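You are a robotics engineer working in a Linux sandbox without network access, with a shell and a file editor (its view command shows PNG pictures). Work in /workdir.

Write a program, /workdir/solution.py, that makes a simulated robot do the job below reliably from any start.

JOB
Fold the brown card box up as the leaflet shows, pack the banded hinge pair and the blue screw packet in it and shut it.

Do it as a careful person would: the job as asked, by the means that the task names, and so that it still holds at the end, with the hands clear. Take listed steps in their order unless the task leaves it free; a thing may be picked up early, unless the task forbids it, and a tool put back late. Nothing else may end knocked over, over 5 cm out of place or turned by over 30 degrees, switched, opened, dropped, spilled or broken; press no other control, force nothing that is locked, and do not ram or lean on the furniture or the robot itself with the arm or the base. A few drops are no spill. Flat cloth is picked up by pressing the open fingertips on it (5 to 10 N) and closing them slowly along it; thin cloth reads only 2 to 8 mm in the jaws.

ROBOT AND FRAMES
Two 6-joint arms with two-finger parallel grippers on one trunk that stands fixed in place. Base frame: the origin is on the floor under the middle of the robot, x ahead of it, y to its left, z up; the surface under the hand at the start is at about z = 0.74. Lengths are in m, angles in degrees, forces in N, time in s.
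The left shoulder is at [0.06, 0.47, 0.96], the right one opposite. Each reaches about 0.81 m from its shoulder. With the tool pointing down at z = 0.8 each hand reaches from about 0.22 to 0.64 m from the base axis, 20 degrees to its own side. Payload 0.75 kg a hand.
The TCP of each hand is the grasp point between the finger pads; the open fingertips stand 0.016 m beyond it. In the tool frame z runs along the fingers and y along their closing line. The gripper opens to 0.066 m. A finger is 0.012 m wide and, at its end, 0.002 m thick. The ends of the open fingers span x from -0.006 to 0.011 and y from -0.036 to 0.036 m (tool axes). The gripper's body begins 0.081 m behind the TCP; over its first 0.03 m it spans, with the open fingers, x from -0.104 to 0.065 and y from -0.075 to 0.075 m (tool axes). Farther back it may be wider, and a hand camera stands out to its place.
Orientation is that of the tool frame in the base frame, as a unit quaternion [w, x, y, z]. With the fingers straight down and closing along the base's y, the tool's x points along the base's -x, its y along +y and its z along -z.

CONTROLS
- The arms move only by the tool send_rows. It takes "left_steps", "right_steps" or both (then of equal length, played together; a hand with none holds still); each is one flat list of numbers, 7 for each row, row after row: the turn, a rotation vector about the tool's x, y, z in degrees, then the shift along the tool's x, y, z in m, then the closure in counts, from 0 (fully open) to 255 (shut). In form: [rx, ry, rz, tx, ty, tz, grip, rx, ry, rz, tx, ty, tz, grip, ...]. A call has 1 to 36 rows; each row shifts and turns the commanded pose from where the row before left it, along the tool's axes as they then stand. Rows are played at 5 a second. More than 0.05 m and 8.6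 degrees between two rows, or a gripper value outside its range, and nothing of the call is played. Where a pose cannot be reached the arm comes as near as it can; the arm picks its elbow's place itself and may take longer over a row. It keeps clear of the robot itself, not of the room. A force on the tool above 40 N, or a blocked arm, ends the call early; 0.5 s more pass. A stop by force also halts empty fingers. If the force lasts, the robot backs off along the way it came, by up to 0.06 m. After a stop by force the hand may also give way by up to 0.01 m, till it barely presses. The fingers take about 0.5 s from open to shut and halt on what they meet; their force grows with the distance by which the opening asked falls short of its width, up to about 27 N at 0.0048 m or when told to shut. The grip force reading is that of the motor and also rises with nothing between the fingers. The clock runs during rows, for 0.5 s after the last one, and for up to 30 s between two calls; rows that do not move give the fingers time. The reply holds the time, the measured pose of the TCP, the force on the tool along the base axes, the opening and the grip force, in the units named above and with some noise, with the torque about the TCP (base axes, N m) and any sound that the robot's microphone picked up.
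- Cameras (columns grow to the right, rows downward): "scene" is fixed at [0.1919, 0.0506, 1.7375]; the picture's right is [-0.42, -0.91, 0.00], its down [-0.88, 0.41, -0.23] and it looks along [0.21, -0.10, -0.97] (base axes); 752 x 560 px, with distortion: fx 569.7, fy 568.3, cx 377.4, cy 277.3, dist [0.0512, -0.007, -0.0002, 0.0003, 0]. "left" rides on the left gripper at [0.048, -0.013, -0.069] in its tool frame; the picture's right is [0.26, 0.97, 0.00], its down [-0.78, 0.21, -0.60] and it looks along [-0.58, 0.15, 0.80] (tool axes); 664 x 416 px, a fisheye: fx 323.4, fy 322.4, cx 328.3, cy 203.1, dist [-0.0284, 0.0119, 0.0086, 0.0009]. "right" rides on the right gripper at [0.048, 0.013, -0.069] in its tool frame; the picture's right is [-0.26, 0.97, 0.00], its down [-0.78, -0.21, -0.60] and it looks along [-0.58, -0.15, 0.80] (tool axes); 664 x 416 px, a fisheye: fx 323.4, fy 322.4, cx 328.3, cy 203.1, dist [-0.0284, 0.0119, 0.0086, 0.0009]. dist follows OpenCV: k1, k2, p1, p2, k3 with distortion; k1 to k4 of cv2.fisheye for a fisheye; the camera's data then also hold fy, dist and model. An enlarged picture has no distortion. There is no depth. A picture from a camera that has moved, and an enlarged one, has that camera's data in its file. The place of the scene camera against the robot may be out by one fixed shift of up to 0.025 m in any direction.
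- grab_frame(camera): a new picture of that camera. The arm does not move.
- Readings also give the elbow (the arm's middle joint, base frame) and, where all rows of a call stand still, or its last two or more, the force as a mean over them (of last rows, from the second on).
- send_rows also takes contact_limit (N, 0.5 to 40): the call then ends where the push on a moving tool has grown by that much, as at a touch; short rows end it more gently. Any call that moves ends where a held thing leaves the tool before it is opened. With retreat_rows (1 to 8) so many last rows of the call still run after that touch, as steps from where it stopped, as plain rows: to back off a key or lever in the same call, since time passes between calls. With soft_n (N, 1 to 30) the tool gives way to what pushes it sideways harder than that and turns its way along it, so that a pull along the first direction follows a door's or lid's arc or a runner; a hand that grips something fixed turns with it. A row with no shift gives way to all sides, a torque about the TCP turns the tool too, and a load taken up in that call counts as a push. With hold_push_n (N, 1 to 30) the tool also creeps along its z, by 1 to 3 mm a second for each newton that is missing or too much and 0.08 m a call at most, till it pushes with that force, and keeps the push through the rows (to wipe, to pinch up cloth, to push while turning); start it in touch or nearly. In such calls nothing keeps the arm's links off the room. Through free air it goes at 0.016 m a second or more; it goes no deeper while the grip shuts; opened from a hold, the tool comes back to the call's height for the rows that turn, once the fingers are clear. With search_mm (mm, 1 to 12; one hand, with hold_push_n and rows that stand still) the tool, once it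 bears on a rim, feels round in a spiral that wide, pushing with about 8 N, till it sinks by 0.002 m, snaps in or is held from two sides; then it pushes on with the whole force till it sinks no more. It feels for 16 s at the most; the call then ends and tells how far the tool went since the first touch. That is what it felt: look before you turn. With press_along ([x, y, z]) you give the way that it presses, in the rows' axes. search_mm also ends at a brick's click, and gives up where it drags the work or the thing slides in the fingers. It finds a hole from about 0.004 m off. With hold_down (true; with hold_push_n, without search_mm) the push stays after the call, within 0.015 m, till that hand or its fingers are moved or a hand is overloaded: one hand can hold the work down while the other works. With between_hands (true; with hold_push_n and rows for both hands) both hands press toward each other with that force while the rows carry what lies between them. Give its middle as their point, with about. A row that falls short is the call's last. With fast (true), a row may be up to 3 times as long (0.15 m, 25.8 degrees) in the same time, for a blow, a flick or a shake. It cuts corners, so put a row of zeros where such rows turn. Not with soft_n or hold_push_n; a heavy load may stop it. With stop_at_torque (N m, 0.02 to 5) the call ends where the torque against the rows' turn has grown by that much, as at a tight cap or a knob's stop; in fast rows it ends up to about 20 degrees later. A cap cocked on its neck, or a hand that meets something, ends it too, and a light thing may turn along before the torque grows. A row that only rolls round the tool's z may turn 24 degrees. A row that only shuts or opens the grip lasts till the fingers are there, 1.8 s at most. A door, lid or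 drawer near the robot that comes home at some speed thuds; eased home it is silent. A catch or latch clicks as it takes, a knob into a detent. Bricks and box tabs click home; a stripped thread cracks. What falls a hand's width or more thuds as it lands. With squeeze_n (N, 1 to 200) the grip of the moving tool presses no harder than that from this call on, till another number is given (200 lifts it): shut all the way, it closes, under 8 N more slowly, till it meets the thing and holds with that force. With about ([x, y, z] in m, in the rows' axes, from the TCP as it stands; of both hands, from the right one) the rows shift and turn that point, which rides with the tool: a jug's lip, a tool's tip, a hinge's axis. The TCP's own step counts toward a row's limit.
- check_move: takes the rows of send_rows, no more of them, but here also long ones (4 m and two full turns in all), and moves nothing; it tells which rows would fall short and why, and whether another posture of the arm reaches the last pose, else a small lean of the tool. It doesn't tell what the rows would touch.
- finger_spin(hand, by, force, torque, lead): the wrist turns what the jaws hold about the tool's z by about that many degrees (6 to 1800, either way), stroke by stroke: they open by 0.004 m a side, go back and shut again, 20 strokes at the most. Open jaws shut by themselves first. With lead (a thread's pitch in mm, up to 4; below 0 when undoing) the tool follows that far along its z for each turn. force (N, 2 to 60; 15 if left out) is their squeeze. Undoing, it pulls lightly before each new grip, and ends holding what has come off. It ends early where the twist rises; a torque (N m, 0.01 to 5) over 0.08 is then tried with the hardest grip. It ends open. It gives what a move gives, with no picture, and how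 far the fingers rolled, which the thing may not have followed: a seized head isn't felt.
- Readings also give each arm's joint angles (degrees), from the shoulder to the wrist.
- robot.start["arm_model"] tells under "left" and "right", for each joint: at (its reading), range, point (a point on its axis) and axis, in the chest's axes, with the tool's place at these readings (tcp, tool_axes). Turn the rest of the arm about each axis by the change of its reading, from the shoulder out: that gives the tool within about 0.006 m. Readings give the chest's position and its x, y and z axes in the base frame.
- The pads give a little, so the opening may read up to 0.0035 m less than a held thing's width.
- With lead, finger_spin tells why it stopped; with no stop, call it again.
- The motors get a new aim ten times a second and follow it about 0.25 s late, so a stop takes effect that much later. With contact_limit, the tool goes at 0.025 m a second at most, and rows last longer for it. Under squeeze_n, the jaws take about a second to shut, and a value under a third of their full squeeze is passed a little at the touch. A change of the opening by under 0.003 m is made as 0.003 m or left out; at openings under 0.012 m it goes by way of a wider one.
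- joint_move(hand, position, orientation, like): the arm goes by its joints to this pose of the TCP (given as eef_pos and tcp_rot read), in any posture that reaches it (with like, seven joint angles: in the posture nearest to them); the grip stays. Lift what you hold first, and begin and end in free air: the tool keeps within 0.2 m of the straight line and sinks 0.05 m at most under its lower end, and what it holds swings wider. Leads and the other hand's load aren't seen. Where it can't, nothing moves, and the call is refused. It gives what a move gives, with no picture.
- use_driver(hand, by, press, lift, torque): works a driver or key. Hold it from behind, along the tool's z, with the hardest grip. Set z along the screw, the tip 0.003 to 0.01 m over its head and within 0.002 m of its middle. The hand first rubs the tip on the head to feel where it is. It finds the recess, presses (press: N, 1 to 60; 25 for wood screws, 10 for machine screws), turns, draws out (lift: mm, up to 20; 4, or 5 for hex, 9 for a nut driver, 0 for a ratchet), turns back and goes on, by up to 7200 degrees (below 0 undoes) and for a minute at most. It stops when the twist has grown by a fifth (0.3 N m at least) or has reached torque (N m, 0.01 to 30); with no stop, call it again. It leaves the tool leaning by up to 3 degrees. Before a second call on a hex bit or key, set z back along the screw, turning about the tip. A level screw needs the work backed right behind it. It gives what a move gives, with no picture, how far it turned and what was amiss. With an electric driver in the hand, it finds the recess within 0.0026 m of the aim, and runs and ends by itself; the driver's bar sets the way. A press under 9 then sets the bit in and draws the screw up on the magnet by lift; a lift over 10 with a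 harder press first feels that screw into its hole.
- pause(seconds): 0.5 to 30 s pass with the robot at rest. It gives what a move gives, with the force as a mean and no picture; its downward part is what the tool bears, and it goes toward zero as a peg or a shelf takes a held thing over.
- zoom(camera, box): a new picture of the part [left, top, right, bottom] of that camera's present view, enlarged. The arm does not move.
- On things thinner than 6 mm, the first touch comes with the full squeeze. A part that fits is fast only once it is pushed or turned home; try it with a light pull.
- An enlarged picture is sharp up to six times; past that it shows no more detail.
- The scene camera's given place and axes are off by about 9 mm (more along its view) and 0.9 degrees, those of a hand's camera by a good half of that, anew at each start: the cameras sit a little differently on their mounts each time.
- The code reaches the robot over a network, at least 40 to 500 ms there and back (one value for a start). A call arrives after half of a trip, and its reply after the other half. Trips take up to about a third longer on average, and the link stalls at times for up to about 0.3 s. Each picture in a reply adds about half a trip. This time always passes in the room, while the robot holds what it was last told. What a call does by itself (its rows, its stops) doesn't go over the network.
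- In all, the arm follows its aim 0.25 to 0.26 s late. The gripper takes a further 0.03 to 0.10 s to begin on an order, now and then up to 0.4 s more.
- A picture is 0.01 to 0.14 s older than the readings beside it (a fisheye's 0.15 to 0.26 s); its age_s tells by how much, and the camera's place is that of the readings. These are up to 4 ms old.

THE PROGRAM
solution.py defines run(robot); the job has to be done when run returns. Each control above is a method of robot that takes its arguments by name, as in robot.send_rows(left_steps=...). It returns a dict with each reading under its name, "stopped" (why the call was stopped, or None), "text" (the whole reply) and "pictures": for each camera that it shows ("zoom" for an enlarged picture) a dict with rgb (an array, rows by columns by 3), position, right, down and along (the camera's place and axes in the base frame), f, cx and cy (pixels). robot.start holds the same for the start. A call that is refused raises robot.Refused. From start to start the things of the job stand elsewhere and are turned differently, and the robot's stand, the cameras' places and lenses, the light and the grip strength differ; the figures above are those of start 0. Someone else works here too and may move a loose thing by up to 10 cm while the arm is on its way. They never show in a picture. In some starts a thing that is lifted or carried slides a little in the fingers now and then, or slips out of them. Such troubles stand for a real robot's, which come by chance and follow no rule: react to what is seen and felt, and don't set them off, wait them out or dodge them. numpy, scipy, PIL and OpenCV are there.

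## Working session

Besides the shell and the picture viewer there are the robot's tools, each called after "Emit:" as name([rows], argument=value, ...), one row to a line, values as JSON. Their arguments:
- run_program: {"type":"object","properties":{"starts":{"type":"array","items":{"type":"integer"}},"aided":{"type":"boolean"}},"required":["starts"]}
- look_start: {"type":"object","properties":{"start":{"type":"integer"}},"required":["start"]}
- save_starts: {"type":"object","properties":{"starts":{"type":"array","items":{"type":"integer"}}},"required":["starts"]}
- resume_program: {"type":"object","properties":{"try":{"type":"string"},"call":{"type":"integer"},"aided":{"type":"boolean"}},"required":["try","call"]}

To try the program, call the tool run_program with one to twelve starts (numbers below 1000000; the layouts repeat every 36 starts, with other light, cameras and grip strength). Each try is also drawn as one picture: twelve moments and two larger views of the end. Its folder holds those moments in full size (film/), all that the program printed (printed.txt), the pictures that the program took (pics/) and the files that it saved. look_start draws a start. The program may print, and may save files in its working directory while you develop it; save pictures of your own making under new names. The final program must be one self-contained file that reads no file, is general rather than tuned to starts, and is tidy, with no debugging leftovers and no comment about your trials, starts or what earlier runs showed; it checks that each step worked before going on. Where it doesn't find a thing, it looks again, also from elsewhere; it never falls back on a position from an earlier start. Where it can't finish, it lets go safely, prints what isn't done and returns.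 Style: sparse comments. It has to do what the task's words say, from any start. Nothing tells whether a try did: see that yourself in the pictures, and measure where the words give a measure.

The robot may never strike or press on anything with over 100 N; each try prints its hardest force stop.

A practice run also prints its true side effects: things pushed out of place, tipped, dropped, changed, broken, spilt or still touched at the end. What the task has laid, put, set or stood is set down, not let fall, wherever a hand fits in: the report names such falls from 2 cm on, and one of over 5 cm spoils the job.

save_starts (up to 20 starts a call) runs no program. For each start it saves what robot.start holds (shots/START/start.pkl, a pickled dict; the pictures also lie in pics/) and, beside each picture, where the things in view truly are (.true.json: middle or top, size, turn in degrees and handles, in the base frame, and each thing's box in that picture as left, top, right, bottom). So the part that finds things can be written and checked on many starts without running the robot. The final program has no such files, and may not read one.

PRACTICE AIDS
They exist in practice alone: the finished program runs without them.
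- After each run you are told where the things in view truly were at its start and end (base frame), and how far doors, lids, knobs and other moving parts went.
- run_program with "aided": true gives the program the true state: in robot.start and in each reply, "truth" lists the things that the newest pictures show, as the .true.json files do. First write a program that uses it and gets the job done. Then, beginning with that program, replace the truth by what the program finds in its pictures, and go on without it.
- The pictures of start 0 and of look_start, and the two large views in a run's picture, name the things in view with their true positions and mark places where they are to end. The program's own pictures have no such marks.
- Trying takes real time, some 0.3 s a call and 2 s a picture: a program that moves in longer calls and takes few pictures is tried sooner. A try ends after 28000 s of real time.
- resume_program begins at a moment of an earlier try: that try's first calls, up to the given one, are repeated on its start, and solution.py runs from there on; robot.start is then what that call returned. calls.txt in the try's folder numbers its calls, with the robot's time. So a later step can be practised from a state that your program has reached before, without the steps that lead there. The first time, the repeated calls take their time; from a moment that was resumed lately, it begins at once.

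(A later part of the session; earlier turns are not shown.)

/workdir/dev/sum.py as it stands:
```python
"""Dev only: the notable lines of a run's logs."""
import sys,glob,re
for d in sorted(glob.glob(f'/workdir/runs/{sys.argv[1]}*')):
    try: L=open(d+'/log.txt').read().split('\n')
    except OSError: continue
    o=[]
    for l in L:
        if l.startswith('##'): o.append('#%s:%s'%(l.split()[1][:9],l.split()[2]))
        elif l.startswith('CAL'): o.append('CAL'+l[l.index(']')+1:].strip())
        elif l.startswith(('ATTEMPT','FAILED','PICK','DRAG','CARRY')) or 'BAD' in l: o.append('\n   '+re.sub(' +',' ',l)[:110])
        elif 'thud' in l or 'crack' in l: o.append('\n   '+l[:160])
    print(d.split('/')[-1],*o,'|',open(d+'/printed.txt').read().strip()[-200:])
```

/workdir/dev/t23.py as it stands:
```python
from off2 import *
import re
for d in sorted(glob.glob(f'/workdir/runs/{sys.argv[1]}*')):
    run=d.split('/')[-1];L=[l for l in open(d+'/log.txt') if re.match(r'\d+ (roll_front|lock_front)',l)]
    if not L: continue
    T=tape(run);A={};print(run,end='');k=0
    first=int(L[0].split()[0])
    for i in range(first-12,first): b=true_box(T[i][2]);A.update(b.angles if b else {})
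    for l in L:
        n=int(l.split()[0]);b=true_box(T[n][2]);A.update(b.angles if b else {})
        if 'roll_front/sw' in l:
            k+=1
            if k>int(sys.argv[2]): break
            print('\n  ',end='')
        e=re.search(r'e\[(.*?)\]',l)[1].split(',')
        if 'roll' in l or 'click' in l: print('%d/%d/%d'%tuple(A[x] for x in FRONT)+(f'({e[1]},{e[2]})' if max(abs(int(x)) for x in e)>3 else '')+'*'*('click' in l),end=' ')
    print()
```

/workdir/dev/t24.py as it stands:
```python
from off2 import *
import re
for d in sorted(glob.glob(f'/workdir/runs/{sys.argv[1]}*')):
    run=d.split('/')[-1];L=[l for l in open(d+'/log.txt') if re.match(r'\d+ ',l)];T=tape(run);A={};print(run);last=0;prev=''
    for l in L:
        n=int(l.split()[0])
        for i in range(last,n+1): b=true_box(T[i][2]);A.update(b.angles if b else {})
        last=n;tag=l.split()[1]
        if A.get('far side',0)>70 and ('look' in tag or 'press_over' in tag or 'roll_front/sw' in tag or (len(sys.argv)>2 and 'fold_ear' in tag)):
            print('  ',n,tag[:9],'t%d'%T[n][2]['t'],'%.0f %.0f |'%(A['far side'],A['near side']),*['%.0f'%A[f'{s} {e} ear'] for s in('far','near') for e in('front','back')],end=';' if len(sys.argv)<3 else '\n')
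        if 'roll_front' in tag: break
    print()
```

Emit:
run_program(starts=[5,8,11,0,1,13,26,31], aided=true)

```text
start 5: the program ran to its end; ended at 849 s after 350 calls; force stops 1, the hardest at 40 N; side effects: none; picture: runs/057_start5/film.png
truly, at the start (base frame, m): brown card box middle [0.373, 0.156, 0.741], turned 178.0 degrees; banded hinge pair middle [0.381, -0.181, 0.749], turned -20.0 degrees; brown card box inside top [0.373, 0.154, 0.743], turned 178.0 degrees; blue screw packet middle [0.592, -0.145, 0.751], turned 168.0 degrees; brown card box lid flap middle [0.363, -0.119, 0.741], turned to 0.0 degrees (shut 90.0, open 0.0); brown card box lid middle [0.367, -0.033, 0.741], turned to 0.0 degrees (shut 90.0, open 0.0); brown card box left lid wing middle [0.467, -0.039, 0.741], turned to 0.0 degrees (shut 90.0, open 0.0); steel rod middle [0.437, -0.318, 0.809], turned -90.0 degrees; brown card box right lid wing middle [0.266, -0.032, 0.741], turned to 0.0 degrees (shut 90.0, open 0.0); brass finial middle [0.374, -0.318, 0.769], turned -90.0 degrees; brown card box back wall middle [0.37, 0.059, 0.741], turned to -0.0 degrees (shut 90.0, open 0.0); lugged wing middle [0.505, -0.354, 0.805], turned 90.0 degrees; brown card box left back ear middle [0.481, 0.055, 0.741], turned to 0.0 degrees (shut 90.0, open 0.0); black coil spring middle [0.437, -0.378, 0.791], turned -90.0 degrees; parts board middle [0.439, -0.348, 0.765], turned -90.0 degrees; brown card box right back ear middle [0.259, 0.063, 0.741], turned to 0.0 degrees (shut 90.0, open 0.0)
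truly, at the end (base frame, m): brown card box middle [0.412, 0.167, 0.742], turned 17.0 degrees; banded hinge pair middle [0.381, -0.181, 0.749], turned -20.0 degrees; brown card box inside top [0.412, 0.169, 0.743], turned 17.0 degrees; blue screw packet middle [0.592, -0.145, 0.751], turned 168.0 degrees; brown card box left front ear middle [0.344, 0.048, 0.766], turned to -27.5 degrees (shut 90.0, open 0.0); brown card box lid flap middle [0.333, 0.43, 0.742], turned to 0.4 degrees (shut 90.0, open 0.0); brown card box inner wall middle [0.457, 0.02, 0.742], turned to 0.9 degrees (shut 90.0, open 0.0); brown card box wall top middle [0.449, 0.047, 0.742], turned to 0.9 degrees (shut 90.0, open 0.0); brown card box front wall middle [0.441, 0.074, 0.742], turned to -0.0 degrees (shut 90.0, open 0.0); brown card box right lid wing middle [0.454, 0.379, 0.742], turned to 0.4 degrees (shut 90.0, open 0.0); brown card box lid middle [0.358, 0.347, 0.741], turned to -0.0 degrees (shut 90.0, open 0.0); brown card box right front ear middle [0.489, 0.117, 0.768], turned to 86.9 degrees (shut 90.0, open 0.0); brown card box left side middle [0.329, 0.142, 0.767], turned to 89.4 degrees (shut 90.0, open 0.0); steel rod middle [0.437, -0.318, 0.809], turned -90.0 degrees; brown card box left lid wing middle [0.261, 0.321, 0.742], turned to 0.8 degrees (shut 90.0, open 0.0); brass finial middle [0.374, -0.318, 0.769], turned -90.0 degrees
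truly, parts that move: brown card box lid flap turns from 90 (shut) to 0 (open) degrees: 0 at the start, 0 to 0.8 on the way, 0.4 at the end; brown card box lid turns from 90 (shut) to 0 (open) degrees: 0 at the start, -0.4 to 0.2 on the way, -0 at the end; brown card box left lid wing turns from 90 (shut) to 0 (open) degrees: 0 at the start, -0.3 to 0.8 on the way, 0.8 at the end; brown card box right lid wing turns from 90 (shut) to 0 (open) degrees: 0 at the start, 0 to 0.5 on the way, 0.4 at the end; brown card box back wall turns from 90 (shut) to 0 (open) degrees: -0 at the start, -1.4 to 0.9 on the way, 0 at the end; brown card box left back ear turns from 90 (shut) to 0 (open) degrees: 0 at the start, -52.6 to 0.9 on the way, -28.2 at the end; brown card box right back ear turns from 90 (shut) to 0 (open) degrees: 0 at the start, -58 to 154.9 on the way, 92.6 at the end; brown card box inner wall turns from 90 (shut) to 0 (open) degrees: 0 at the start, 0 to 3.7 on the way, 0.9 at the end
FAILED fold_ears the near ears do not stay in

start 8: the program ran to its end; ended at 1843 s after 723 calls; force stops 0; side effects: none; picture: runs/057_start8/film.png
truly, at the start (base frame, m): brown card box middle [0.319, 0.019, 0.741], turned -8.0 degrees; banded hinge pair middle [0.394, -0.216, 0.749], turned -168.0 degrees; brown card box inside top [0.319, 0.021, 0.743], turned -8.0 degrees; blue screw packet middle [0.519, -0.212, 0.751], turned -133.0 degrees; steel rod middle [0.387, -0.368, 0.809], turned -90.0 degrees; lugged wing middle [0.455, -0.404, 0.805], turned 90.0 degrees; black coil spring middle [0.387, -0.428, 0.791], turned -90.0 degrees; brass finial middle [0.324, -0.368, 0.769], turned -90.0 degrees; parts board middle [0.389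, -0.398, 0.765], turned -90.0 degrees; brass tension collar middle [0.324, -0.428, 0.755], turned -90.0 degrees; brown card box back wall middle [0.332, 0.115, 0.741], turned to -0.0 degrees (shut 90.0, open 0.0); brown card box right back ear middle [0.442, 0.099, 0.741], turned to 0.0 degrees (shut 90.0, open 0.0); brown card box right side middle [0.429, 0.004, 0.741], turned to -0.0 degrees (shut 90.0, open 0.0); brown card box lid middle [0.344, 0.206, 0.741], turned to -0.0 degrees (shut 90.0, open 0.0); brown card box left back ear middle [0.221, 0.13, 0.741], turned to 0.0 degrees (shut 90.0, open 0.0); brown card box left side middle [0.208, 0.034, 0.741], turned to -0.0 degrees (shut 90.0, open 0.0)
truly, at the end (base frame, m): brown card box middle [0.345, 0.052, 0.741], turned 7.0 degrees; banded hinge pair middle [0.394, -0.216, 0.749], turned -168.0 degrees; brown card box inside top [0.345, 0.054, 0.743], turned 7.0 degrees; blue screw packet middle [0.519, -0.212, 0.751], turned -133.0 degrees; steel rod middle [0.387, -0.368, 0.809], turned -90.0 degrees; brown card box lid flap middle [0.319, 0.273, 0.865], turned to 57.2 degrees (shut 90.0, open 0.0); lugged wing middle [0.455, -0.404, 0.805], turned 90.0 degrees; brass finial middle [0.324, -0.368, 0.769], turned -90.0 degrees; brown card box wall top middle [0.354, -0.016, 0.792], turned to 83.6 degrees (shut 90.0, open 0.0); black coil spring middle [0.387, -0.428, 0.791], turned -90.0 degrees; parts board middle [0.389, -0.398, 0.765], turned -90.0 degrees; brown card box front wall middle [0.354, -0.019, 0.767], turned to 89.5 degrees (shut 90.0, open 0.0); brown card box inner wall middle [0.353, -0.012, 0.768], turned to 95.5 degrees (shut 90.0, open 0.0); brown card box left front ear middle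 [0.296, -0.023, 0.767], turned to 89.6 degrees (shut 90.0, open 0.0); brass tension collar middle [0.324, -0.428, 0.755], turned -90.0 degrees; brown card box lid middle [0.325, 0.219, 0.807], turned to 0.3 degrees (shut 90.0, open 0.0)
truly, parts that move: brown card box back wall turns from 90 (shut) to 0 (open) degrees: -0 at the start, -1.5 to 73.1 on the way, 33.8 at the end; brown card box right back ear turns from 90 (shut) to 0 (open) degrees: 0 at the start, -30.2 to 151.6 on the way, 89.4 at the end; brown card box right side turns from 90 (shut) to 0 (open) degrees: -0 at the start, -0 to 148.7 on the way, 89.2 at the end; brown card box lid turns from 90 (shut) to 0 (open) degrees: -0 at the start, -0.7 to 10.2 on the way, 0.3 at the end; brown card box left back ear turns from 90 (shut) to 0 (open) degrees: 0 at the start, -16.8 to 148.6 on the way, 88.2 at the end; brown card box left side turns from 90 (shut) to 0 (open) degrees: -0 at the start, -0 to 142.1 on the way, 88.8 at the end; brown card box lid flap turns from 90 (shut) to 0 (open) degrees: 0 at the start, 0 to 115.9 on the way, 57.2 at the end; brown card box inner wall turns from 90 (shut) to 0 (open) degrees: -0 at the start, -0.2 to 109.1 on the way, 95.5 at the end
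FAILED pack the hinge pair is not in the box

start 11: the program ran to its end; ended at 1539 s after 585 calls; force stops 0; side effects: pk box on the floor; picture: runs/057_start11/film.png
truly, at the start (base frame, m): brown card box middle [0.434, 0.248, 0.741], turned -7.0 degrees; banded hinge pair middle [0.369, -0.03, 0.749], turned 105.0 degrees; brown card box inside top [0.435, 0.249, 0.743], turned -7.0 degrees; blue screw packet middle [0.584, -0.062, 0.751], turned 91.0 degrees; brown card box back wall middle [0.447, 0.344, 0.741], turned to -0.0 degrees (shut 90.0, open 0.0); brown card box left back ear middle [0.336, 0.358, 0.741], turned to 0.0 degrees (shut 90.0, open 0.0); brown card box left side middle [0.324, 0.262, 0.741], turned to -0.0 degrees (shut 90.0, open 0.0); steel rod middle [0.487, -0.168, 0.809], turned -90.0 degrees; brass finial middle [0.424, -0.168, 0.769], turned -90.0 degrees; brown card box lid middle [0.459, 0.434, 0.741], turned to -0.0 degrees (shut 90.0, open 0.0); brown card box right back ear middle [0.557, 0.329, 0.741], turned to 0.0 degrees (shut 90.0, open 0.0); brown card box right side middle [0.545, 0.233, 0.741], turned to -0.0 degrees (shut 90.0, open 0.0); brown card box left lid wing middle [0.359, 0.45, 0.741], turned to 0.0 degrees (shut 90.0, open 0.0); brown card box front wall middle [0.422, 0.152, 0.741], turned to -0.0 degrees (shut 90.0, open 0.0); brown card box inner wall middle [0.414, 0.096, 0.741], turned to -0.0 degrees (shut 90.0, open 0.0); brown card box left front ear middle [0.311, 0.166, 0.741], turned to -0.0 degrees (shut 90.0, open 0.0)
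truly, at the end (base frame, m): brown card box middle [0.282, -0.2, 0.027], turned -9.0 degrees; banded hinge pair middle [0.432, -0.081, 0.749], turned 99.0 degrees; brown card box inside top [0.283, -0.198, 0.028], turned -9.0 degrees; blue screw packet middle [0.584, -0.062, 0.751], turned 91.0 degrees; brass finial middle [0.423, -0.176, 0.769], turned -88.0 degrees; steel rod middle [0.486, -0.174, 0.809], turned -87.0 degrees; brass tension collar middle [0.426, -0.236, 0.755], turned -88.0 degrees; black coil spring middle [0.489, -0.234, 0.791], turned -87.0 degrees; parts board middle [0.49, -0.204, 0.765], turned -87.0 degrees; lugged wing middle [0.556, -0.207, 0.805], turned 93.0 degrees; twin barrel middle [0.424, -0.42, 0.78], turned -90.0 degrees
truly, parts that move: brown card box back wall turns from 90 (shut) to 0 (open) degrees: -0 at the start, -1.7 to 0.2 on the way, -1.7 at the end; brown card box left back ear turns from 90 (shut) to 0 (open) degrees: 0 at the start, -51.5 to 0.3 on the way, -27.6 at the end; brown card box left side turns from 90 (shut) to 0 (open) degrees: -0 at the start, -0 to 152.5 on the way, 88.6 at the end; brown card box lid turns from 90 (shut) to 0 (open) degrees: -0 at the start, -1.4 to 0.5 on the way, -1.4 at the end; brown card box right back ear turns from 90 (shut) to 0 (open) degrees: 0 at the start, -43.6 to 156.3 on the way, 92 at the end; brown card box right side turns from 90 (shut) to 0 (open) degrees: -0 at the start, -0 to 150.4 on the way, 89 at the end; brown card box left lid wing turns from 90 (shut) to 0 (open) degrees: 0 at the start, 0 to 166.6 on the way, 99.7 at the end; brown card box front wall turns from 90 (shut) to 0 (open) degrees: -0 at the start, -0.4 to 90.9 on the way, 89.6 at the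 end
FAILED raise_lid the box is not found again

start 0: the program ran to its end; ended at 1681 s after 647 calls; force stops 0; side effects: none; picture: runs/057_start0/film.png
truly, at the start (base frame, m): brown card box middle [0.42, 0.078, 0.741], turned 34.0 degrees; banded hinge pair middle [0.337, -0.206, 0.749], turned 88.0 degrees; brown card box inside top [0.419, 0.079, 0.743], turned 34.0 degrees; blue screw packet middle [0.57, -0.271, 0.751], turned -58.0 degrees; brown card box back wall middle [0.365, 0.158, 0.741], turned to -0.0 degrees (shut 90.0, open 0.0); brown card box left back ear middle [0.273, 0.095, 0.741], turned to 0.0 degrees (shut 90.0, open 0.0); brown card box left side middle [0.327, 0.015, 0.741], turned to 0.0 degrees (shut 90.0, open 0.0); steel rod middle [0.437, -0.368, 0.809], turned -90.0 degrees; brown card box lid middle [0.314, 0.234, 0.741], turned to -0.0 degrees (shut 90.0, open 0.0); brown card box left lid wing middle [0.229, 0.179, 0.741], turned to 0.0 degrees (shut 90.0, open 0.0); brown card box front wall middle [0.474, -0.002, 0.741], turned to -0.0 degrees (shut 90.0, open 0.0); brown card box right back ear middle [0.458, 0.22, 0.741], turned to 0.0 degrees (shut 90.0, open 0.0); brown card box left front ear middle [0.382, -0.065, 0.741], turned to -0.0 degrees (shut 90.0, open 0.0); brown card box right side middle [0.512, 0.141, 0.741], turned to -0.0 degrees (shut 90.0, open 0.0); brass finial middle [0.374, -0.368, 0.769], turned -90.0 degrees; brown card box wall top middle [0.49, -0.025, 0.741], turned to -0.0 degrees (shut 90.0, open 0.0)
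truly, at the end (base frame, m): brown card box middle [0.352, 0.092, 0.741], turned 0.0 degrees; brown card box inside top [0.352, 0.094, 0.743], turned 0.0 degrees; brown card box wall top middle [0.352, 0.024, 0.792], turned to 79.6 degrees (shut 90.0, open 0.0); brown card box front wall middle [0.352, 0.021, 0.767], turned to 89.5 degrees (shut 90.0, open 0.0); brown card box inner wall middle [0.352, 0.028, 0.768], turned to 99.5 degrees (shut 90.0, open 0.0); brown card box lid flap middle [0.352, 0.032, 0.766], turned to 85.3 degrees (shut 90.0, open 0.0); steel rod middle [0.437, -0.368, 0.809], turned -90.0 degrees; brass finial middle [0.374, -0.368, 0.769], turned -90.0 degrees; brown card box lid middle [0.352, 0.099, 0.789], turned to 94.5 degrees (shut 90.0, open 0.0); brown card box left side middle [0.266, 0.093, 0.767], turned to 89.6 degrees (shut 90.0, open 0.0); brown card box left lid wing middle [0.273, 0.098, 0.77], turned to 96.9 degrees (shut 90.0, open 0.0); brown card box right lid wing middle [0.432, 0.097, 0.77], turned to 97.1 degrees (shut 90.0, open 0.0); brown card box right side middle [0.439, 0.092, 0.767], turned to 88.7 degrees (shut 90.0, open 0.0); lugged wing middle [0.505, -0.404, 0.805], turned 90.0 degrees; black coil spring middle [0.437, -0.428, 0.791], turned -90.0 degrees; parts board middle [0.439, -0.398, 0.765], turned -90.0 degrees
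truly, parts that move: brown card box back wall turns from 90 (shut) to 0 (open) degrees: -0 at the start, -1.4 to 90.6 on the way, 87.6 at the end; brown card box left back ear turns from 90 (shut) to 0 (open) degrees: 0 at the start, -22.8 to 150.7 on the way, 89.4 at the end; brown card box left side turns from 90 (shut) to 0 (open) degrees: 0 at the start, 0 to 144.3 on the way, 89.6 at the end; brown card box lid turns from 90 (shut) to 0 (open) degrees: -0 at the start, -0.6 to 94.5 on the way, 94.5 at the end; brown card box left lid wing turns from 90 (shut) to 0 (open) degrees: 0 at the start, 0 to 162.4 on the way, 96.9 at the end; brown card box front wall turns from 90 (shut) to 0 (open) degrees: -0 at the start, -0.2 to 90.8 on the way, 89.5 at the end; brown card box right back ear turns from 90 (shut) to 0 (open) degrees: 0 at the start, -56.1 to 0.1 on the way, -37.9 at the end; brown card box left front ear turns from 90 (shut) to 0 (open) degrees: -0 at the start, -22.9 to 148.5 on the way, 89.6 at the end
DONE shut t1680

start 1: the program ran to its end; ended at 1966 s after 694 calls; force stops 0; side effects: none; picture: runs/057_start1/film.png
truly, at the start (base frame, m): brown card box middle [0.356, 0.138, 0.741], turned -1.0 degrees; banded hinge pair middle [0.424, -0.186, 0.749], turned 54.0 degrees; brown card box inside top [0.356, 0.14, 0.743], turned -1.0 degrees; blue screw packet middle [0.598, -0.18, 0.751], turned -124.0 degrees; steel rod middle [0.387, -0.318, 0.809], turned -90.0 degrees; brass finial middle [0.324, -0.318, 0.769], turned -90.0 degrees; lugged wing middle [0.455, -0.354, 0.805], turned 90.0 degrees; black coil spring middle [0.387, -0.378, 0.791], turned -90.0 degrees; parts board middle [0.389,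 -0.348, 0.765], turned -90.0 degrees; brass tension collar middle [0.324, -0.378, 0.755], turned -90.0 degrees; brown card box inner wall middle [0.354, -0.015, 0.741], turned to -0.0 degrees (shut 90.0, open 0.0); brown card box wall top middle [0.354, 0.013, 0.741], turned to -0.0 degrees (shut 90.0, open 0.0); brown card box front wall middle [0.355, 0.041, 0.741], turned to -0.0 degrees (shut 90.0, open 0.0); brown card box left side middle [0.245, 0.14, 0.741], turned to -0.0 degrees (shut 90.0, open 0.0); brown card box left front ear middle [0.243, 0.042, 0.741], turned to -0.0 degrees (shut 90.0, open 0.0); brown card box right front ear middle [0.466, 0.039, 0.741], turned to -0.0 degrees (shut 90.0, open 0.0)
truly, at the end (base frame, m): brown card box middle [0.323, 0.021, 0.741], turned -2.0 degrees; banded hinge pair middle [0.317, 0.004, 0.752], turned -2.0 degrees; brown card box inside top [0.323, 0.023, 0.743], turned -2.0 degrees; blue screw packet middle [0.598, -0.18, 0.751], turned -124.0 degrees; brown card box lid flap middle [0.332, 0.258, 0.841], turned to 64.8 degrees (shut 90.0, open 0.0); brown card box left lid wing middle [0.25, 0.195, 0.81], turned to 99.0 degrees (shut 90.0, open 0.0); brown card box lid middle [0.33, 0.198, 0.792], turned to -0.7 degrees (shut 90.0, open 0.0); lugged wing middle [0.455, -0.354, 0.805], turned 90.0 degrees; steel rod middle [0.387, -0.318, 0.809], turned -90.0 degrees; brown card box right lid wing middle [0.409, 0.189, 0.81], turned to 98.7 degrees (shut 90.0, open 0.0); black coil spring middle [0.387, -0.378, 0.791], turned -90.0 degrees; parts board middle [0.389, -0.348, 0.765], turned -90.0 degrees; brass finial middle [0.324, -0.318, 0.769], turned -90.0 degrees; brown card box wall top middle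 [0.32, -0.048, 0.792], turned to 76.4 degrees (shut 90.0, open 0.0); brown card box front wall middle [0.32, -0.051, 0.767], turned to 89.5 degrees (shut 90.0, open 0.0); brown card box left back ear middle [0.225, 0.118, 0.765], turned to -26.6 degrees (shut 90.0, open 0.0)
truly, parts that move: brown card box inner wall turns from 90 (shut) to 0 (open) degrees: -0 at the start, -0 to 136.1 on the way, 102.6 at the end; brown card box wall top turns from 90 (shut) to 0 (open) degrees: -0 at the start, -0.9 to 81.5 on the way, 76.4 at the end; brown card box front wall turns from 90 (shut) to 0 (open) degrees: -0 at the start, -0.7 to 90.7 on the way, 89.5 at the end; brown card box left side turns from 90 (shut) to 0 (open) degrees: -0 at the start, -0 to 155.1 on the way, 84.2 at the end; brown card box left front ear turns from 90 (shut) to 0 (open) degrees: -0 at the start, -65.8 to 0.2 on the way, -61.3 at the end; brown card box right front ear turns from 90 (shut) to 0 (open) degrees: -0 at the start, -61 to 157.9 on the way, 89.6 at the end; brown card box lid flap turns from 90 (shut) to 0 (open) degrees: -0 at the start, -0.1 to 120.2 on the way, 64.8 at the end; brown card box left lid wing turns from 90 (shut) to 0 (open) degrees: 0 at the start, 0 to 164.9 on the way, 99 at the end
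FAILED pack the screw packet is not in the box

start 13: the program ran to its end; ended at 1943 s after 717 calls; force stops 1, the hardest at 43 N; side effects: none; picture: runs/057_start13/film.png
truly, at the start (base frame, m): brown card box middle [0.467, 0.168, 0.741], turned 9.0 degrees; banded hinge pair middle [0.533, -0.1, 0.749], turned 168.0 degrees; brown card box inside top [0.466, 0.169, 0.743], turned 9.0 degrees; blue screw packet middle [0.326, -0.044, 0.751], turned -24.0 degrees; steel rod middle [0.437, -0.268, 0.809], turned -90.0 degrees; brass finial middle [0.374, -0.268, 0.769], turned -90.0 degrees; brown card box left front ear middle [0.372, 0.054, 0.741], turned to -0.0 degrees (shut 90.0, open 0.0); brown card box inner wall middle [0.491, 0.016, 0.741], turned to -0.0 degrees (shut 90.0, open 0.0); black coil spring middle [0.437, -0.328, 0.791], turned -90.0 degrees; brown card box wall top middle [0.487, 0.044, 0.741], turned to -0.0 degrees (shut 90.0, open 0.0); lugged wing middle [0.505, -0.304, 0.805], turned 90.0 degrees; parts board middle [0.439, -0.298, 0.765], turned -90.0 degrees; brown card box left back ear middle [0.341, 0.245, 0.741], turned to 0.0 degrees (shut 90.0, open 0.0); brass tension collar middle [0.374, -0.328, 0.755], turned -90.0 degrees; brown card box front wall middle [0.482, 0.072, 0.741], turned to -0.0 degrees (shut 90.0, open 0.0); brown card box left side middle [0.356, 0.15, 0.741], turned to -0.0 degrees (shut 90.0, open 0.0)
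truly, at the end (base frame, m): brown card box middle [0.34, 0.098, 0.741], turned 0.0 degrees; banded hinge pair middle [0.341, 0.071, 0.752], turned 1.0 degrees; brown card box inside top [0.34, 0.1, 0.743], turned 0.0 degrees; blue screw packet middle [0.339, 0.137, 0.754], turned 0.0 degrees; brown card box wall top middle [0.341, 0.029, 0.792], turned to 79.0 degrees (shut 90.0, open 0.0); steel rod middle [0.437, -0.268, 0.809], turned -90.0 degrees; brass finial middle [0.374, -0.268, 0.769], turned -90.0 degrees; brown card box lid flap middle [0.34, 0.11, 0.892], turned to 70.1 degrees (shut 90.0, open 0.0); brown card box front wall middle [0.341, 0.026, 0.767], turned to 89.5 degrees (shut 90.0, open 0.0); brown card box inner wall middle [0.341, 0.033, 0.768], turned to 100.0 degrees (shut 90.0, open 0.0); brown card box left front ear middle [0.226, 0.015, 0.764], turned to -60.4 degrees (shut 90.0, open 0.0); black coil spring middle [0.437, -0.328, 0.791], turned -90.0 degrees; parts board middle [0.439, -0.298, 0.765], turned -90.0 degrees; lugged wing middle [0.505, -0.304, 0.805], turned 90.0 degrees; brown card box left side middle [0.251, 0.097, 0.767], turned to 83.7 degrees (shut 90.0, open 0.0); brown card box lid middle [0.34, 0.165, 0.839], turned to 67.0 degrees (shut 90.0, open 0.0)
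truly, parts that move: brown card box left front ear turns from 90 (shut) to 0 (open) degrees: -0 at the start, -65 to 0.3 on the way, -60.4 at the end; brown card box inner wall turns from 90 (shut) to 0 (open) degrees: -0 at the start, -0 to 125.6 on the way, 100 at the end; brown card box wall top turns from 90 (shut) to 0 (open) degrees: -0 at the start, -0.5 to 81.7 on the way, 79 at the end; brown card box left back ear turns from 90 (shut) to 0 (open) degrees: 0 at the start, -62.1 to 0.2 on the way, -33.5 at the end; brown card box front wall turns from 90 (shut) to 0 (open) degrees: -0 at the start, -0.4 to 92.6 on the way, 89.5 at the end; brown card box left side turns from 90 (shut) to 0 (open) degrees: -0 at the start, -0 to 155.7 on the way, 83.7 at the end; brown card box left lid wing turns from 90 (shut) to 0 (open) degrees: 0 at the start, 0 to 167.5 on the way, 100.4 at the end; brown card box lid flap turns from 90 (shut) to 0 (open) degrees: 0 at the start, 0 to 124.5 on the way, 70.1 at the end
FAILED shut the lid does not stay shut

start 26: the program ran to its end; ended at 2046 s after 806 calls; force stops 0; side effects: none; picture: runs/057_start26/film.png
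truly, at the start (base frame, m): brown card box middle [0.408, 0.163, 0.741], turned -37.0 degrees; banded hinge pair middle [0.373, -0.064, 0.749], turned 170.0 degrees; brown card box inside top [0.409, 0.165, 0.743], turned -37.0 degrees; blue screw packet middle [0.497, -0.116, 0.751], turned 2.0 degrees; steel rod middle [0.437, -0.218, 0.809], turned -90.0 degrees; brass finial middle [0.374, -0.218, 0.769], turned -90.0 degrees; brown card box inner wall middle [0.316, 0.04, 0.741], turned to -0.0 degrees (shut 90.0, open 0.0); brown card box right front ear middle [0.439, 0.019, 0.741], turned to -0.0 degrees (shut 90.0, open 0.0); brown card box wall top middle [0.333, 0.063, 0.741], turned to -0.0 degrees (shut 90.0, open 0.0); brown card box front wall middle [0.35, 0.086, 0.741], turned to -0.0 degrees (shut 90.0, open 0.0); black coil spring middle [0.437, -0.278, 0.791], turned -90.0 degrees; lugged wing middle [0.505, -0.254, 0.805], turned 90.0 degrees; brass tension collar middle [0.374, -0.278, 0.755], turned -90.0 degrees; parts board middle [0.439, -0.248, 0.765], turned -90.0 degrees; brown card box left side middle [0.318, 0.23, 0.741], turned to -0.0 degrees (shut 90.0, open 0.0); brown card box right side middle [0.497, 0.097, 0.741], turned to -0.0 degrees (shut 90.0, open 0.0)
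truly, at the end (base frame, m): brown card box middle [0.326, 0.05, 0.741], turned 2.0 degrees; banded hinge pair middle [0.35, -0.088, 0.749], turned 178.0 degrees; brown card box inside top [0.326, 0.052, 0.743], turned 2.0 degrees; blue screw packet middle [0.497, -0.116, 0.751], turned 2.0 degrees; brown card box wall top middle [0.329, -0.018, 0.792], turned to 77.8 degrees (shut 90.0, open 0.0); brown card box front wall middle [0.329, -0.022, 0.767], turned to 89.6 degrees (shut 90.0, open 0.0); brown card box inner wall middle [0.329, -0.015, 0.768], turned to 101.2 degrees (shut 90.0, open 0.0); brown card box left front ear middle [0.271, -0.021, 0.767], turned to 89.6 degrees (shut 90.0, open 0.0); steel rod middle [0.437, -0.218, 0.809], turned -90.0 degrees; brass finial middle [0.374, -0.218, 0.769], turned -90.0 degrees; brown card box lid flap middle [0.318, 0.273, 0.864], turned to 58.9 degrees (shut 90.0, open 0.0); brown card box right side middle [0.413, 0.053, 0.767], turned to 88.6 degrees (shut 90.0, open 0.0); brown card box left side middle [0.239, 0.047, 0.767], turned to 88.6 degrees (shut 90.0, open 0.0); black coil spring middle [0.437, -0.278, 0.791], turned -90.0 degrees; lugged wing middle [0.505, -0.254, 0.805], turned 90.0 degrees; parts board middle [0.439, -0.248, 0.765], turned -90.0 degrees
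truly, parts that move: brown card box inner wall turns from 90 (shut) to 0 (open) degrees: -0 at the start, -0 to 124.5 on the way, 101.2 at the end; brown card box right front ear turns from 90 (shut) to 0 (open) degrees: -0 at the start, -22.7 to 156.1 on the way, 89.6 at the end; brown card box wall top turns from 90 (shut) to 0 (open) degrees: -0 at the start, -0 to 81.5 on the way, 77.8 at the end; brown card box front wall turns from 90 (shut) to 0 (open) degrees: -0 at the start, -0.8 to 90.7 on the way, 89.6 at the end; brown card box left side turns from 90 (shut) to 0 (open) degrees: -0 at the start, -0 to 138.5 on the way, 88.6 at the end; brown card box right side turns from 90 (shut) to 0 (open) degrees: -0 at the start, -0 to 144.3 on the way, 88.6 at the end; brown card box left lid wing turns from 90 (shut) to 0 (open) degrees: 0 at the start, 0 to 160.3 on the way, 96.1 at the end; brown card box left back ear turns from 90 (shut) to 0 (open) degrees: 0 at the start, -8.1 to 152.6 on the way, 89.6 at the end
FAILED pack the hinge pair is not in the box

start 31: the program ran to its end; ended at 1792 s after 714 calls; force stops 1, the hardest at 44 N; side effects: none; picture: runs/057_start31/film.png
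truly, at the start (base frame, m): brown card box middle [0.303, 0.281, 0.741], turned 17.0 degrees; banded hinge pair middle [0.512, -0.091, 0.749], turned -127.0 degrees; brown card box inside top [0.303, 0.282, 0.743], turned 17.0 degrees; blue screw packet middle [0.379, -0.063, 0.751], turned -82.0 degrees; lugged wing middle [0.405, -0.636, 0.805], turned -90.0 degrees; steel rod middle [0.337, -0.672, 0.809], turned -90.0 degrees; black coil spring middle [0.337, -0.612, 0.791], turned -90.0 degrees; parts board middle [0.339, -0.642, 0.765], turned -90.0 degrees; brown card box back wall middle [0.276, 0.373, 0.741], turned to -0.0 degrees (shut 90.0, open 0.0); brown card box right side middle [0.41, 0.313, 0.741], turned to -0.0 degrees (shut 90.0, open 0.0); twin barrel middle [0.274, -0.42, 0.78], turned -90.0 degrees; brown card box right back ear middle [0.382, 0.405, 0.741], turned to 0.0 degrees (shut 90.0, open 0.0); brown card box front wall middle [0.331, 0.188, 0.741], turned to -0.0 degrees (shut 90.0, open 0.0); brown card box right front ear middle [0.438, 0.219, 0.741], turned to -0.0 degrees (shut 90.0, open 0.0); brown card box lid middle [0.249, 0.461, 0.741], turned to -0.0 degrees (shut 90.0, open 0.0); brown card box left side middle [0.197, 0.248, 0.741], turned to -0.0 degrees (shut 90.0, open 0.0)
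truly, at the end (base frame, m): brown card box middle [0.334, 0.052, 0.741], turned -4.0 degrees; banded hinge pair middle [0.501, -0.094, 0.749], turned -130.0 degrees; brown card box inside top [0.334, 0.054, 0.743], turned -4.0 degrees; blue screw packet middle [0.512, -0.213, 0.751], turned -92.0 degrees; brown card box lid flap middle [0.349, 0.276, 0.864], turned to 54.6 degrees (shut 90.0, open 0.0); lugged wing middle [0.405, -0.204, 0.805], turned 90.0 degrees; steel rod middle [0.337, -0.168, 0.809], turned -90.0 degrees; brown card box left lid wing middle [0.265, 0.218, 0.824], turned to 96.4 degrees (shut 90.0, open 0.0); brown card box lid middle [0.345, 0.221, 0.806], turned to 0.3 degrees (shut 90.0, open 0.0); black coil spring middle [0.337, -0.228, 0.791], turned -90.0 degrees; brown card box wall top middle [0.329, -0.016, 0.792], turned to 80.2 degrees (shut 90.0, open 0.0); brown card box right lid wing middle [0.423, 0.207, 0.824], turned to 98.5 degrees (shut 90.0, open 0.0); parts board middle [0.339, -0.198, 0.765], turned -90.0 degrees; brown card box front wall middle [0.329, -0.019, 0.767], turned to 89.5 degrees (shut 90.0, open 0.0); brown card box inner wall middle [0.329, -0.012, 0.768], turned to 98.8 degrees (shut 90.0, open 0.0); brass finial middle [0.274, -0.168, 0.769], turned -90.0 degrees
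truly, parts that move: brown card box back wall turns from 90 (shut) to 0 (open) degrees: -0 at the start, -1.6 to 73 on the way, 33.7 at the end; brown card box right side turns from 90 (shut) to 0 (open) degrees: -0 at the start, -0 to 152.3 on the way, 88.7 at the end; brown card box right back ear turns from 90 (shut) to 0 (open) degrees: 0 at the start, -44.3 to 166.4 on the way, 98.6 at the end; brown card box front wall turns from 90 (shut) to 0 (open) degrees: -0 at the start, -8.7 to 90.6 on the way, 89.5 at the end; brown card box right front ear turns from 90 (shut) to 0 (open) degrees: -0 at the start, -43.8 to 159.1 on the way, 89.6 at the end; brown card box lid turns from 90 (shut) to 0 (open) degrees: -0 at the start, -0.7 to 10.1 on the way, 0.3 at the end; brown card box left side turns from 90 (shut) to 0 (open) degrees: -0 at the start, -0 to 149.8 on the way, 88.7 at the end; brown card box right lid wing turns from 90 (shut) to 0 (open) degrees: 0 at the start, 0 to 164.3 on the way, 98.5 at the end
FAILED pack the hinge pair is not in the box
```

```bash
cd /workdir/dev; python sum.py 057 | cut -c1-260 | awk '{k=substr($0,1,60); if(c[k]++<2) print}'; python t23.py 057 1
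```

```text
057_start0 #get_ready:0 CAL[-6.8  0.1  0.9] #clear_way:43 #raise_sid:53 #fold_ears:200 #fold_fron:265 #crease_li:350 #raise_lid:551 #pack:577 
   CARRY to [346.2 31.1 2. ] clear -28 from 40 
   PICK moved [1.5 6. ] off [-2.9 1.3] 
   CARRY to [345.3 82.3 1.4] clear -28 from 30 
   PICK moved [3. 1.5] off [ 0.4 -1.3] #shut:625 | DONE shut t1680
057_start1 #get_ready:0 CAL[-1.1 -0.9  0.3] #clear_way:44 #raise_sid:54 #fold_ears:192 #fold_fron:260 
   LOOK 344 t1000 [0.1 0.1 0.1] fw90-11 fbe-33+123 ns76+15 nfe-42+132 nbe-26+116 BAD agree 0.73 #crease_li:344 
   LOOK 407 t1164 [-1.1 -0.6 -0.2] flap65+19 fbe-33+123 nfe-62+152 nbe-26+116 BAD agree 0.82 #raise_lid:530 
   ATTEMPT a hand fell short 
   ATTEMPT the left hand cannot reach its work #pack:582 
   CARRY to [320.2 8.4 -1.2] clear -28 from 40 
   ATTEMPT the hinge pair is not in the grip 
   CARRY to [320.2 9.4 -1.2] clear -28 from 40 
   PICK moved [1.5 3. ] off [-2.7 1.3] 
   ATTEMPT there is no free place for the screw packet 
   ATTEMPT there is no free place for the screw packet 
   FAILED pack the screw packet is not in the box | FAILED pack the screw packet is not in the box
057_start11 #get_ready:0 CAL[ 1.2  1.7 -0.1] #clear_way:46 
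   CARRY to [372 -88 0] clear 22 from 37 
   ATTEMPT the hinge pair is not in the grip 
   DRAG to [428 -32 106] tool z [ 0.1 0.1 -1. ] clear 37 37 right 
   DRAG to [428 -32 106] tool z [ 0. 0. -1.] clear 37 37 right #raise_sid:94 #fold_ears:232 #fold_fron:297 #crease_li:382 #raise_lid:547 
   570 look/st |l e[1,1,0] F[4,1,1] w66/0 |r e[1,-1,1] F[3,2,0] w66/0 @282,-200,-9.0 !heard: thud 
   FAILED raise_lid the box is not found again | FAILED raise_lid the box is not found again
057_start13 #get_ready:0 CAL[ 2.5 -4.9 -0.2] #clear_way:43 
   CARRY to [324 -80 0] clear 40 from 40 
   PICK moved [0. 0.] off [2.3 1.6] #raise_sid:69 #fold_ears:209 #fold_fron:273 #crease_li:359 #raise_lid:535 #pack:561 
   DRAG to [ 508 -112 168] tool z [ 0.1 0.1 -1. ] clear 40 40 right 
   DRAG to [ 508 -112 168] tool z [ 0.1 0.1 -1. ] clear 40 40 right 
   DRAG to [ 508 -112 168] tool z [ 0. 0. -1.] clear 40 40 right 
   CARRY to [338. 29.4 4.5] clear -28 from 40 
   PICK moved [-4.5 0. ] off [-8.7 5. ] 
   CARRY to [332.7 80.7 5. ] clear -28 from 23 
   PICK moved [ 1.5 -1.5] off [ 1.6 -1. ] #shut:651 
   LOOK 673 t1821 [0.9 2. 0.3] bw67-13 lid59-0 flap70+20 fbe-31+121 nfe-61+151 nbe-34+124 BAD agree 0.75 
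   ATTEMPT stopped in row 3 (left hand): the force on the tool passed its limit at 43 N (the readings are from af 
   FAILED shut the lid does not stay shut | FAILED shut the lid does not stay shut
057_start26 #get_ready:0 CAL[3.3 1.6 0.4] #clear_way:46 
   CARRY to [372 -88 0] clear 37 from 37 
   ATTEMPT a finger has landed on something 
   CARRY to [372 -88 0] clear 37 from 37 
   ATTEMPT the hinge pair has been moved 
   PICK moved [12. -9.] off [-12.4 -4.6] #raise_sid:92 #fold_ears:301 #fold_fron:365 #crease_li:466 #raise_lid:682 #pack:718 
   CARRY to [331.8 30.3 2.8] clear -28 from 25 
   ATTEMPT the hinge pair has been moved 
   CARRY to [332.3 30.2 3. ] clear -28 from 25 
   CARRY to [331.9 30.3 2.9] clear -28 from 25 
   CARRY to [331.7 30.3 2.9] clear -28 from 25 
   CARRY to [331.7 30.3 2.9] clear -28 from 25 
   CARRY to [331.9 30.3 2.9] clear -28 from 25 
   CARRY to [331.5 30.3 2.8] clear -28 from 25 
   CARRY to [332.2 30.3 3. ] clear -28 from 25 
   FAILED pack the hinge pair is not in the box | FAILED pack the hinge pair is not in the box
057_start31 #get_ready:0 CAL[-2.  -0.1  0.7] #clear_way:46 
   DRAG to [ 516 -128 52] tool z [ 0.1 0.1 -1. ] clear 32 30 right 
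   CARRY to [ 516 -208 90] clear 16 from 17 
   PICK moved [1.5 0. ] off [-2.6 -3. ] 
   DRAG to [436 -48 52] tool z [ 0. 0. -1.] clear 29 40 right 
   DRAG to [436 -48 52] tool z [ 0. 0. -1.] clear 27 40 right #raise_sid:126 #fold_ears:255 
   ATTEMPT stopped in row 6 (left hand): the force on the tool passed its limit at 44 N (the readings are from af #fold_fron:344 
   LOOK 396 t1060 [ 1.1 1.8 -0.1] fw47+0 iw12+9 fs78+14 BAD agree 0.81 #crease_li:439 
   LOOK 553 t1446 [3.1 2.6 0.4] nw96+11 BAD agree 0.91 #raise_lid:616 #pack:642 
   ATTEMPT there is no free place for the hinge pair 
   ATTEMPT there is no free place for the hinge pair 
   FAILED pack the hinge pair is not in the box | FAILED pack the hinge pair is not in the box
057_start5 #get_ready:0 CAL[   5.9   -3.2 -360.2] #clear_way:46 #raise_sid:56 #fold_ears:283 
   ATTEMPT stopped in row 14 (left hand): the force on the tool passed its limit at 40 N (the readings are from a 
   ATTEMPT the right hand cannot reach its work 
   ATTEMPT the right hand cannot reach its work 
   FAILED fold_ears the near ears do not stay in | FAILED fold_ears the near ears do not stay in
057_start8 #get_ready:0 CAL[-5.1 -0.9  0. ] #clear_way:46 #raise_sid:56 #fold_ears:237 #fold_fron:306 
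   LOOK 397 t1105 [2.4 0.3 0.2] fw90-12 BAD agree 0.85 #crease_li:397 #raise_lid:609 #pack:635 
   CARRY to [344.9 31.5 6.8] clear -28 from 37 
   CARRY to [344.7 31.3 6.8] clear -28 from 37 
   CARRY to [344.9 31.3 6.9] clear -28 from 37 
   CARRY to [344.8 31.4 6.8] clear -28 from 37 
   CARRY to [344.9 31.4 6.8] clear -28 from 37 
   CARRY to [345. 31.4 6.9] clear -28 from 37 
   CARRY to [344.9 31.4 6.8] clear -28 from 37 
   CARRY to [344.7 31.5 6.8] clear -28 from 37 
057_start0
  46/1/16(4,1) 46/1/16 83/2/18 89/2/18(-4,-3) 90/12/34 90/21/49 90/21/89 89/20/104(2,7) 89/25/113(2,9) 89/34/117(3,11) 89/81/98(4,11)* 
057_start1
  42/1/16 42/1/16 79/4/21 82/8/27(-2,-4) 83/17/41 81/20/69 81/20/96 82/19/105(2,4) 87/15/125(2,6) 90/21/136(3,8) 89/81/98(7,16)* 
057_start11
  45/1/18 45/1/18 82/3/20 88/3/21(-3,-4) 90/11/35(-4,-3) 90/12/57 90/10/82(1,7) 89/8/101(3,10) 90/13/114(2,11) 90/22/118(4,13) 89/80/100(1,4)* 
057_start13
  43/1/18 43/1/18 81/5/25 84/7/28 91/10/35 92/14/54 91/13/88(0,4) 89/11/118 89/25/121(1,4) 90/39/124(1,5) 89/81/98(5,7)* 
057_start26
  45/4/22 45/4/22 84/6/24 84/7/26 90/12/36 90/19/56 90/20/98 89/18/106(3,5) 89/25/115(3,8) 89/37/118(4,9) 89/81/99(7,10)* 
057_start31
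  42/7/11 42/7/11 81/9/13 85/9/14(-3,-4) 90/16/21 90/29/31 88/27/72 88/26/87(4,9) 89/24/107(4,11) 89/30/116(5,13) 89/82/98(5,9)* 
057_start8
  45/6/14(-2,-5) 45/6/14 83/7/15 89/8/15(-2,-5) 90/18/28 90/34/35 87/70/36 87/89/41 88/93/62 88/96/63(2,4) 89/84/96(6,10)* 
```

```bash
cd /workdir/dev; python t24.py 057_start11 1 | grep -v 'look/st' | head -50 | tail -34 | cut -c1-60 | paste - - ; for s in 0 1 5 8 11 13 26 31; do echo -n "$s: "; python t24.py 057_start$s 1 | grep -m1 fold_ear | cut -c18- | tr '\n' ' '; grep -E 'fold_ear/mo.*w[0-3]/' ../runs/057_start$s/log.txt | grep -oE 'w[0-9]+/[0-9]+' | tr '\n' ' '; python t24.py 057_start$s 1 | tail -2 | head -1| cut -c18-; done;  sed -n '/## fold_ears/,/ATTEMPT/p' ../runs/057_start5/log.txt | cut -c1-150 | tail -12
```

```text
   247 fold_ear/ t659 89 91 | -22 -22 -27 -27	   248 fold_ear/ t661 89 91 | -22 -22 -27 -27
   249 fold_ear/ t663 89 91 | -7 -22 -27 -27	   250 fold_ear/ t669 84 91 | 156 -22 -27 -27
   252 fold_ear/ t685 84 91 | 90 -22 -27 -27	   253 fold_ear/ t687 84 91 | 90 -22 -27 -27
   254 fold_ear/ t689 84 91 | 90 -22 -27 -27	   255 fold_ear/ t695 84 91 | 90 -22 -27 -27
   256 fold_ear/ t697 82 91 | 90 -16 -27 -27	   257 fold_ear/ t699 84 91 | 90 -5 -27 -27
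   258 fold_ear/ t704 82 91 | 90 154 -27 -27	   260 fold_ear/ t720 81 91 | 90 94 -27 -27
   261 fold_ear/ t722 81 91 | 90 94 -27 -27	   262 fold_ear/ t724 87 91 | 90 94 -27 -27
   263 fold_ear/ t726 87 91 | 90 93 -27 -27	   264 fold_ear/ t728 87 91 | 90 93 -27 -27
   273 fold_ear/ t751 87 91 | 90 93 -27 -27	   274 fold_ear/ t753 87 90 | 90 93 -22 -27
   275 fold_ear/ t755 87 90 | 90 93 -6 -27	   276 fold_ear/ t762 87 82 | 90 93 148 -27
   279 fold_ear/ t779 87 85 | 90 93 90 -27	   280 fold_ear/ t781 87 85 | 90 93 88 -27
   281 fold_ear/ t783 87 85 | 90 93 88 -27	   282 fold_ear/ t788 87 85 | 90 93 88 -27
   283 fold_ear/ t790 87 75 | 90 93 88 -33	   284 fold_ear/ t792 87 75 | 90 93 88 -28
   285 fold_ear/ t799 87 75 | 90 93 88 -28	   287 fold_ear/ t816 87 75 | 90 93 88 -28
   288 fold_ear/ t818 87 75 | 90 93 88 -28	   289 fold_ear/ t821 87 75 | 90 93 88 -28
   290 fold_ear/ t822 87 75 | 90 93 88 -28	   291 fold_ear/ t824 87 75 | 90 93 88 -28
   354 roll_fron t977 90 76 | 91 93 88 -28	
0: t573 91 86 | -30 -30 -9 -9 w0/13 w0/12 w2/12 w2/12 t885 81 85 | 92 -30 88 89
1: t604 92 92 | -34 -34 -32 -32 w0/7 w0/8 w0/1 w0/1 t950 81 83 | 89 -30 -35 -34
5: t727 91 91 | -32 -32 -28 -28 w2/14 w2/13 48 86 89 | 87 93 -28 -28
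8: t700 88 78 | -14 -14 -6 -4 w2/16 w2/16 w2/14 w2/14 t1022 87 85 | 90 90 89 88
11: t659 89 91 | -22 -22 -27 -27 w2/12 w2/13 w0/12 w0/11 t977 90 76 | 91 93 88 -28
13: t629 91 93 | -30 -30 -34 -34 w0/12 w0/11 w0/11 w0/11 t950 81 83 | 89 -30 -35 -34
26: t818 85 82 | -9 -9 -0 -0 w2/13 w2/14 w2/14 w2/13 t1182 86 82 | 93 91 88 90
31: t705 90 88 | -21 -22 -17 -16 w0/10 w0/1 w0/4 w0/4 w2/12 w2/13 t1093 78 87 | 91 99 89 90
298 fold_ear/sw |l e[2,1,0] F[0,0,1] w36/0 @393,184,-0.6
299 fold_ear/mo |l e[0,-1,0] F[1,0,2] w36/0 ffe-26 @393,184,-0.6
300 fold_ear/mo |l e[-1,-1,-2] F[7,-7,-2] w7/0 ffe-6 @392,184,-0.6
301 fold_ear/mo |l e[0,-2,-1] F[0,1,3] w4/1 ffe155 fs83 @392,183,-0.4
303 fold_ear/mo |l e[0,-1,0] F[-5,5,1] w4/0 ffe87 @392,183,-0.6
304 fold_ear/mo |l e[-1,-1,0] F[-4,3,1] w20/0 @392,183,-0.6
305 fold_ear/mo |l e[0,-1,-2] F[0,0,-3] w20/0 @392,183,-0.6
306 fold_ear/sw |l e[0,1,-4] F[5,-2,-1] w36/0 @392,183,-0.7
307 fold_ear/mo |l e[8,-2,15] F[2,2,15] w36/0 fs74 @392,183,-0.6
308 fold_ear/mo |l e[13,1,13] F[9,2,20] w9/4 fbe-15 @392,183,-0.5
309 fold_ear/mo |l e[0,0,0] F[3,-1,4] w5/0 fbe50 fs92 @397,179,-2.7 !row 14 (left hand): the force on the tool passed its limit at 40 N (the readings 
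ATTEMPT stopped in row 14 (left hand): the force on the tool passed its limit at 40 N (the readings are from after the stop); the commanded pose is no
```

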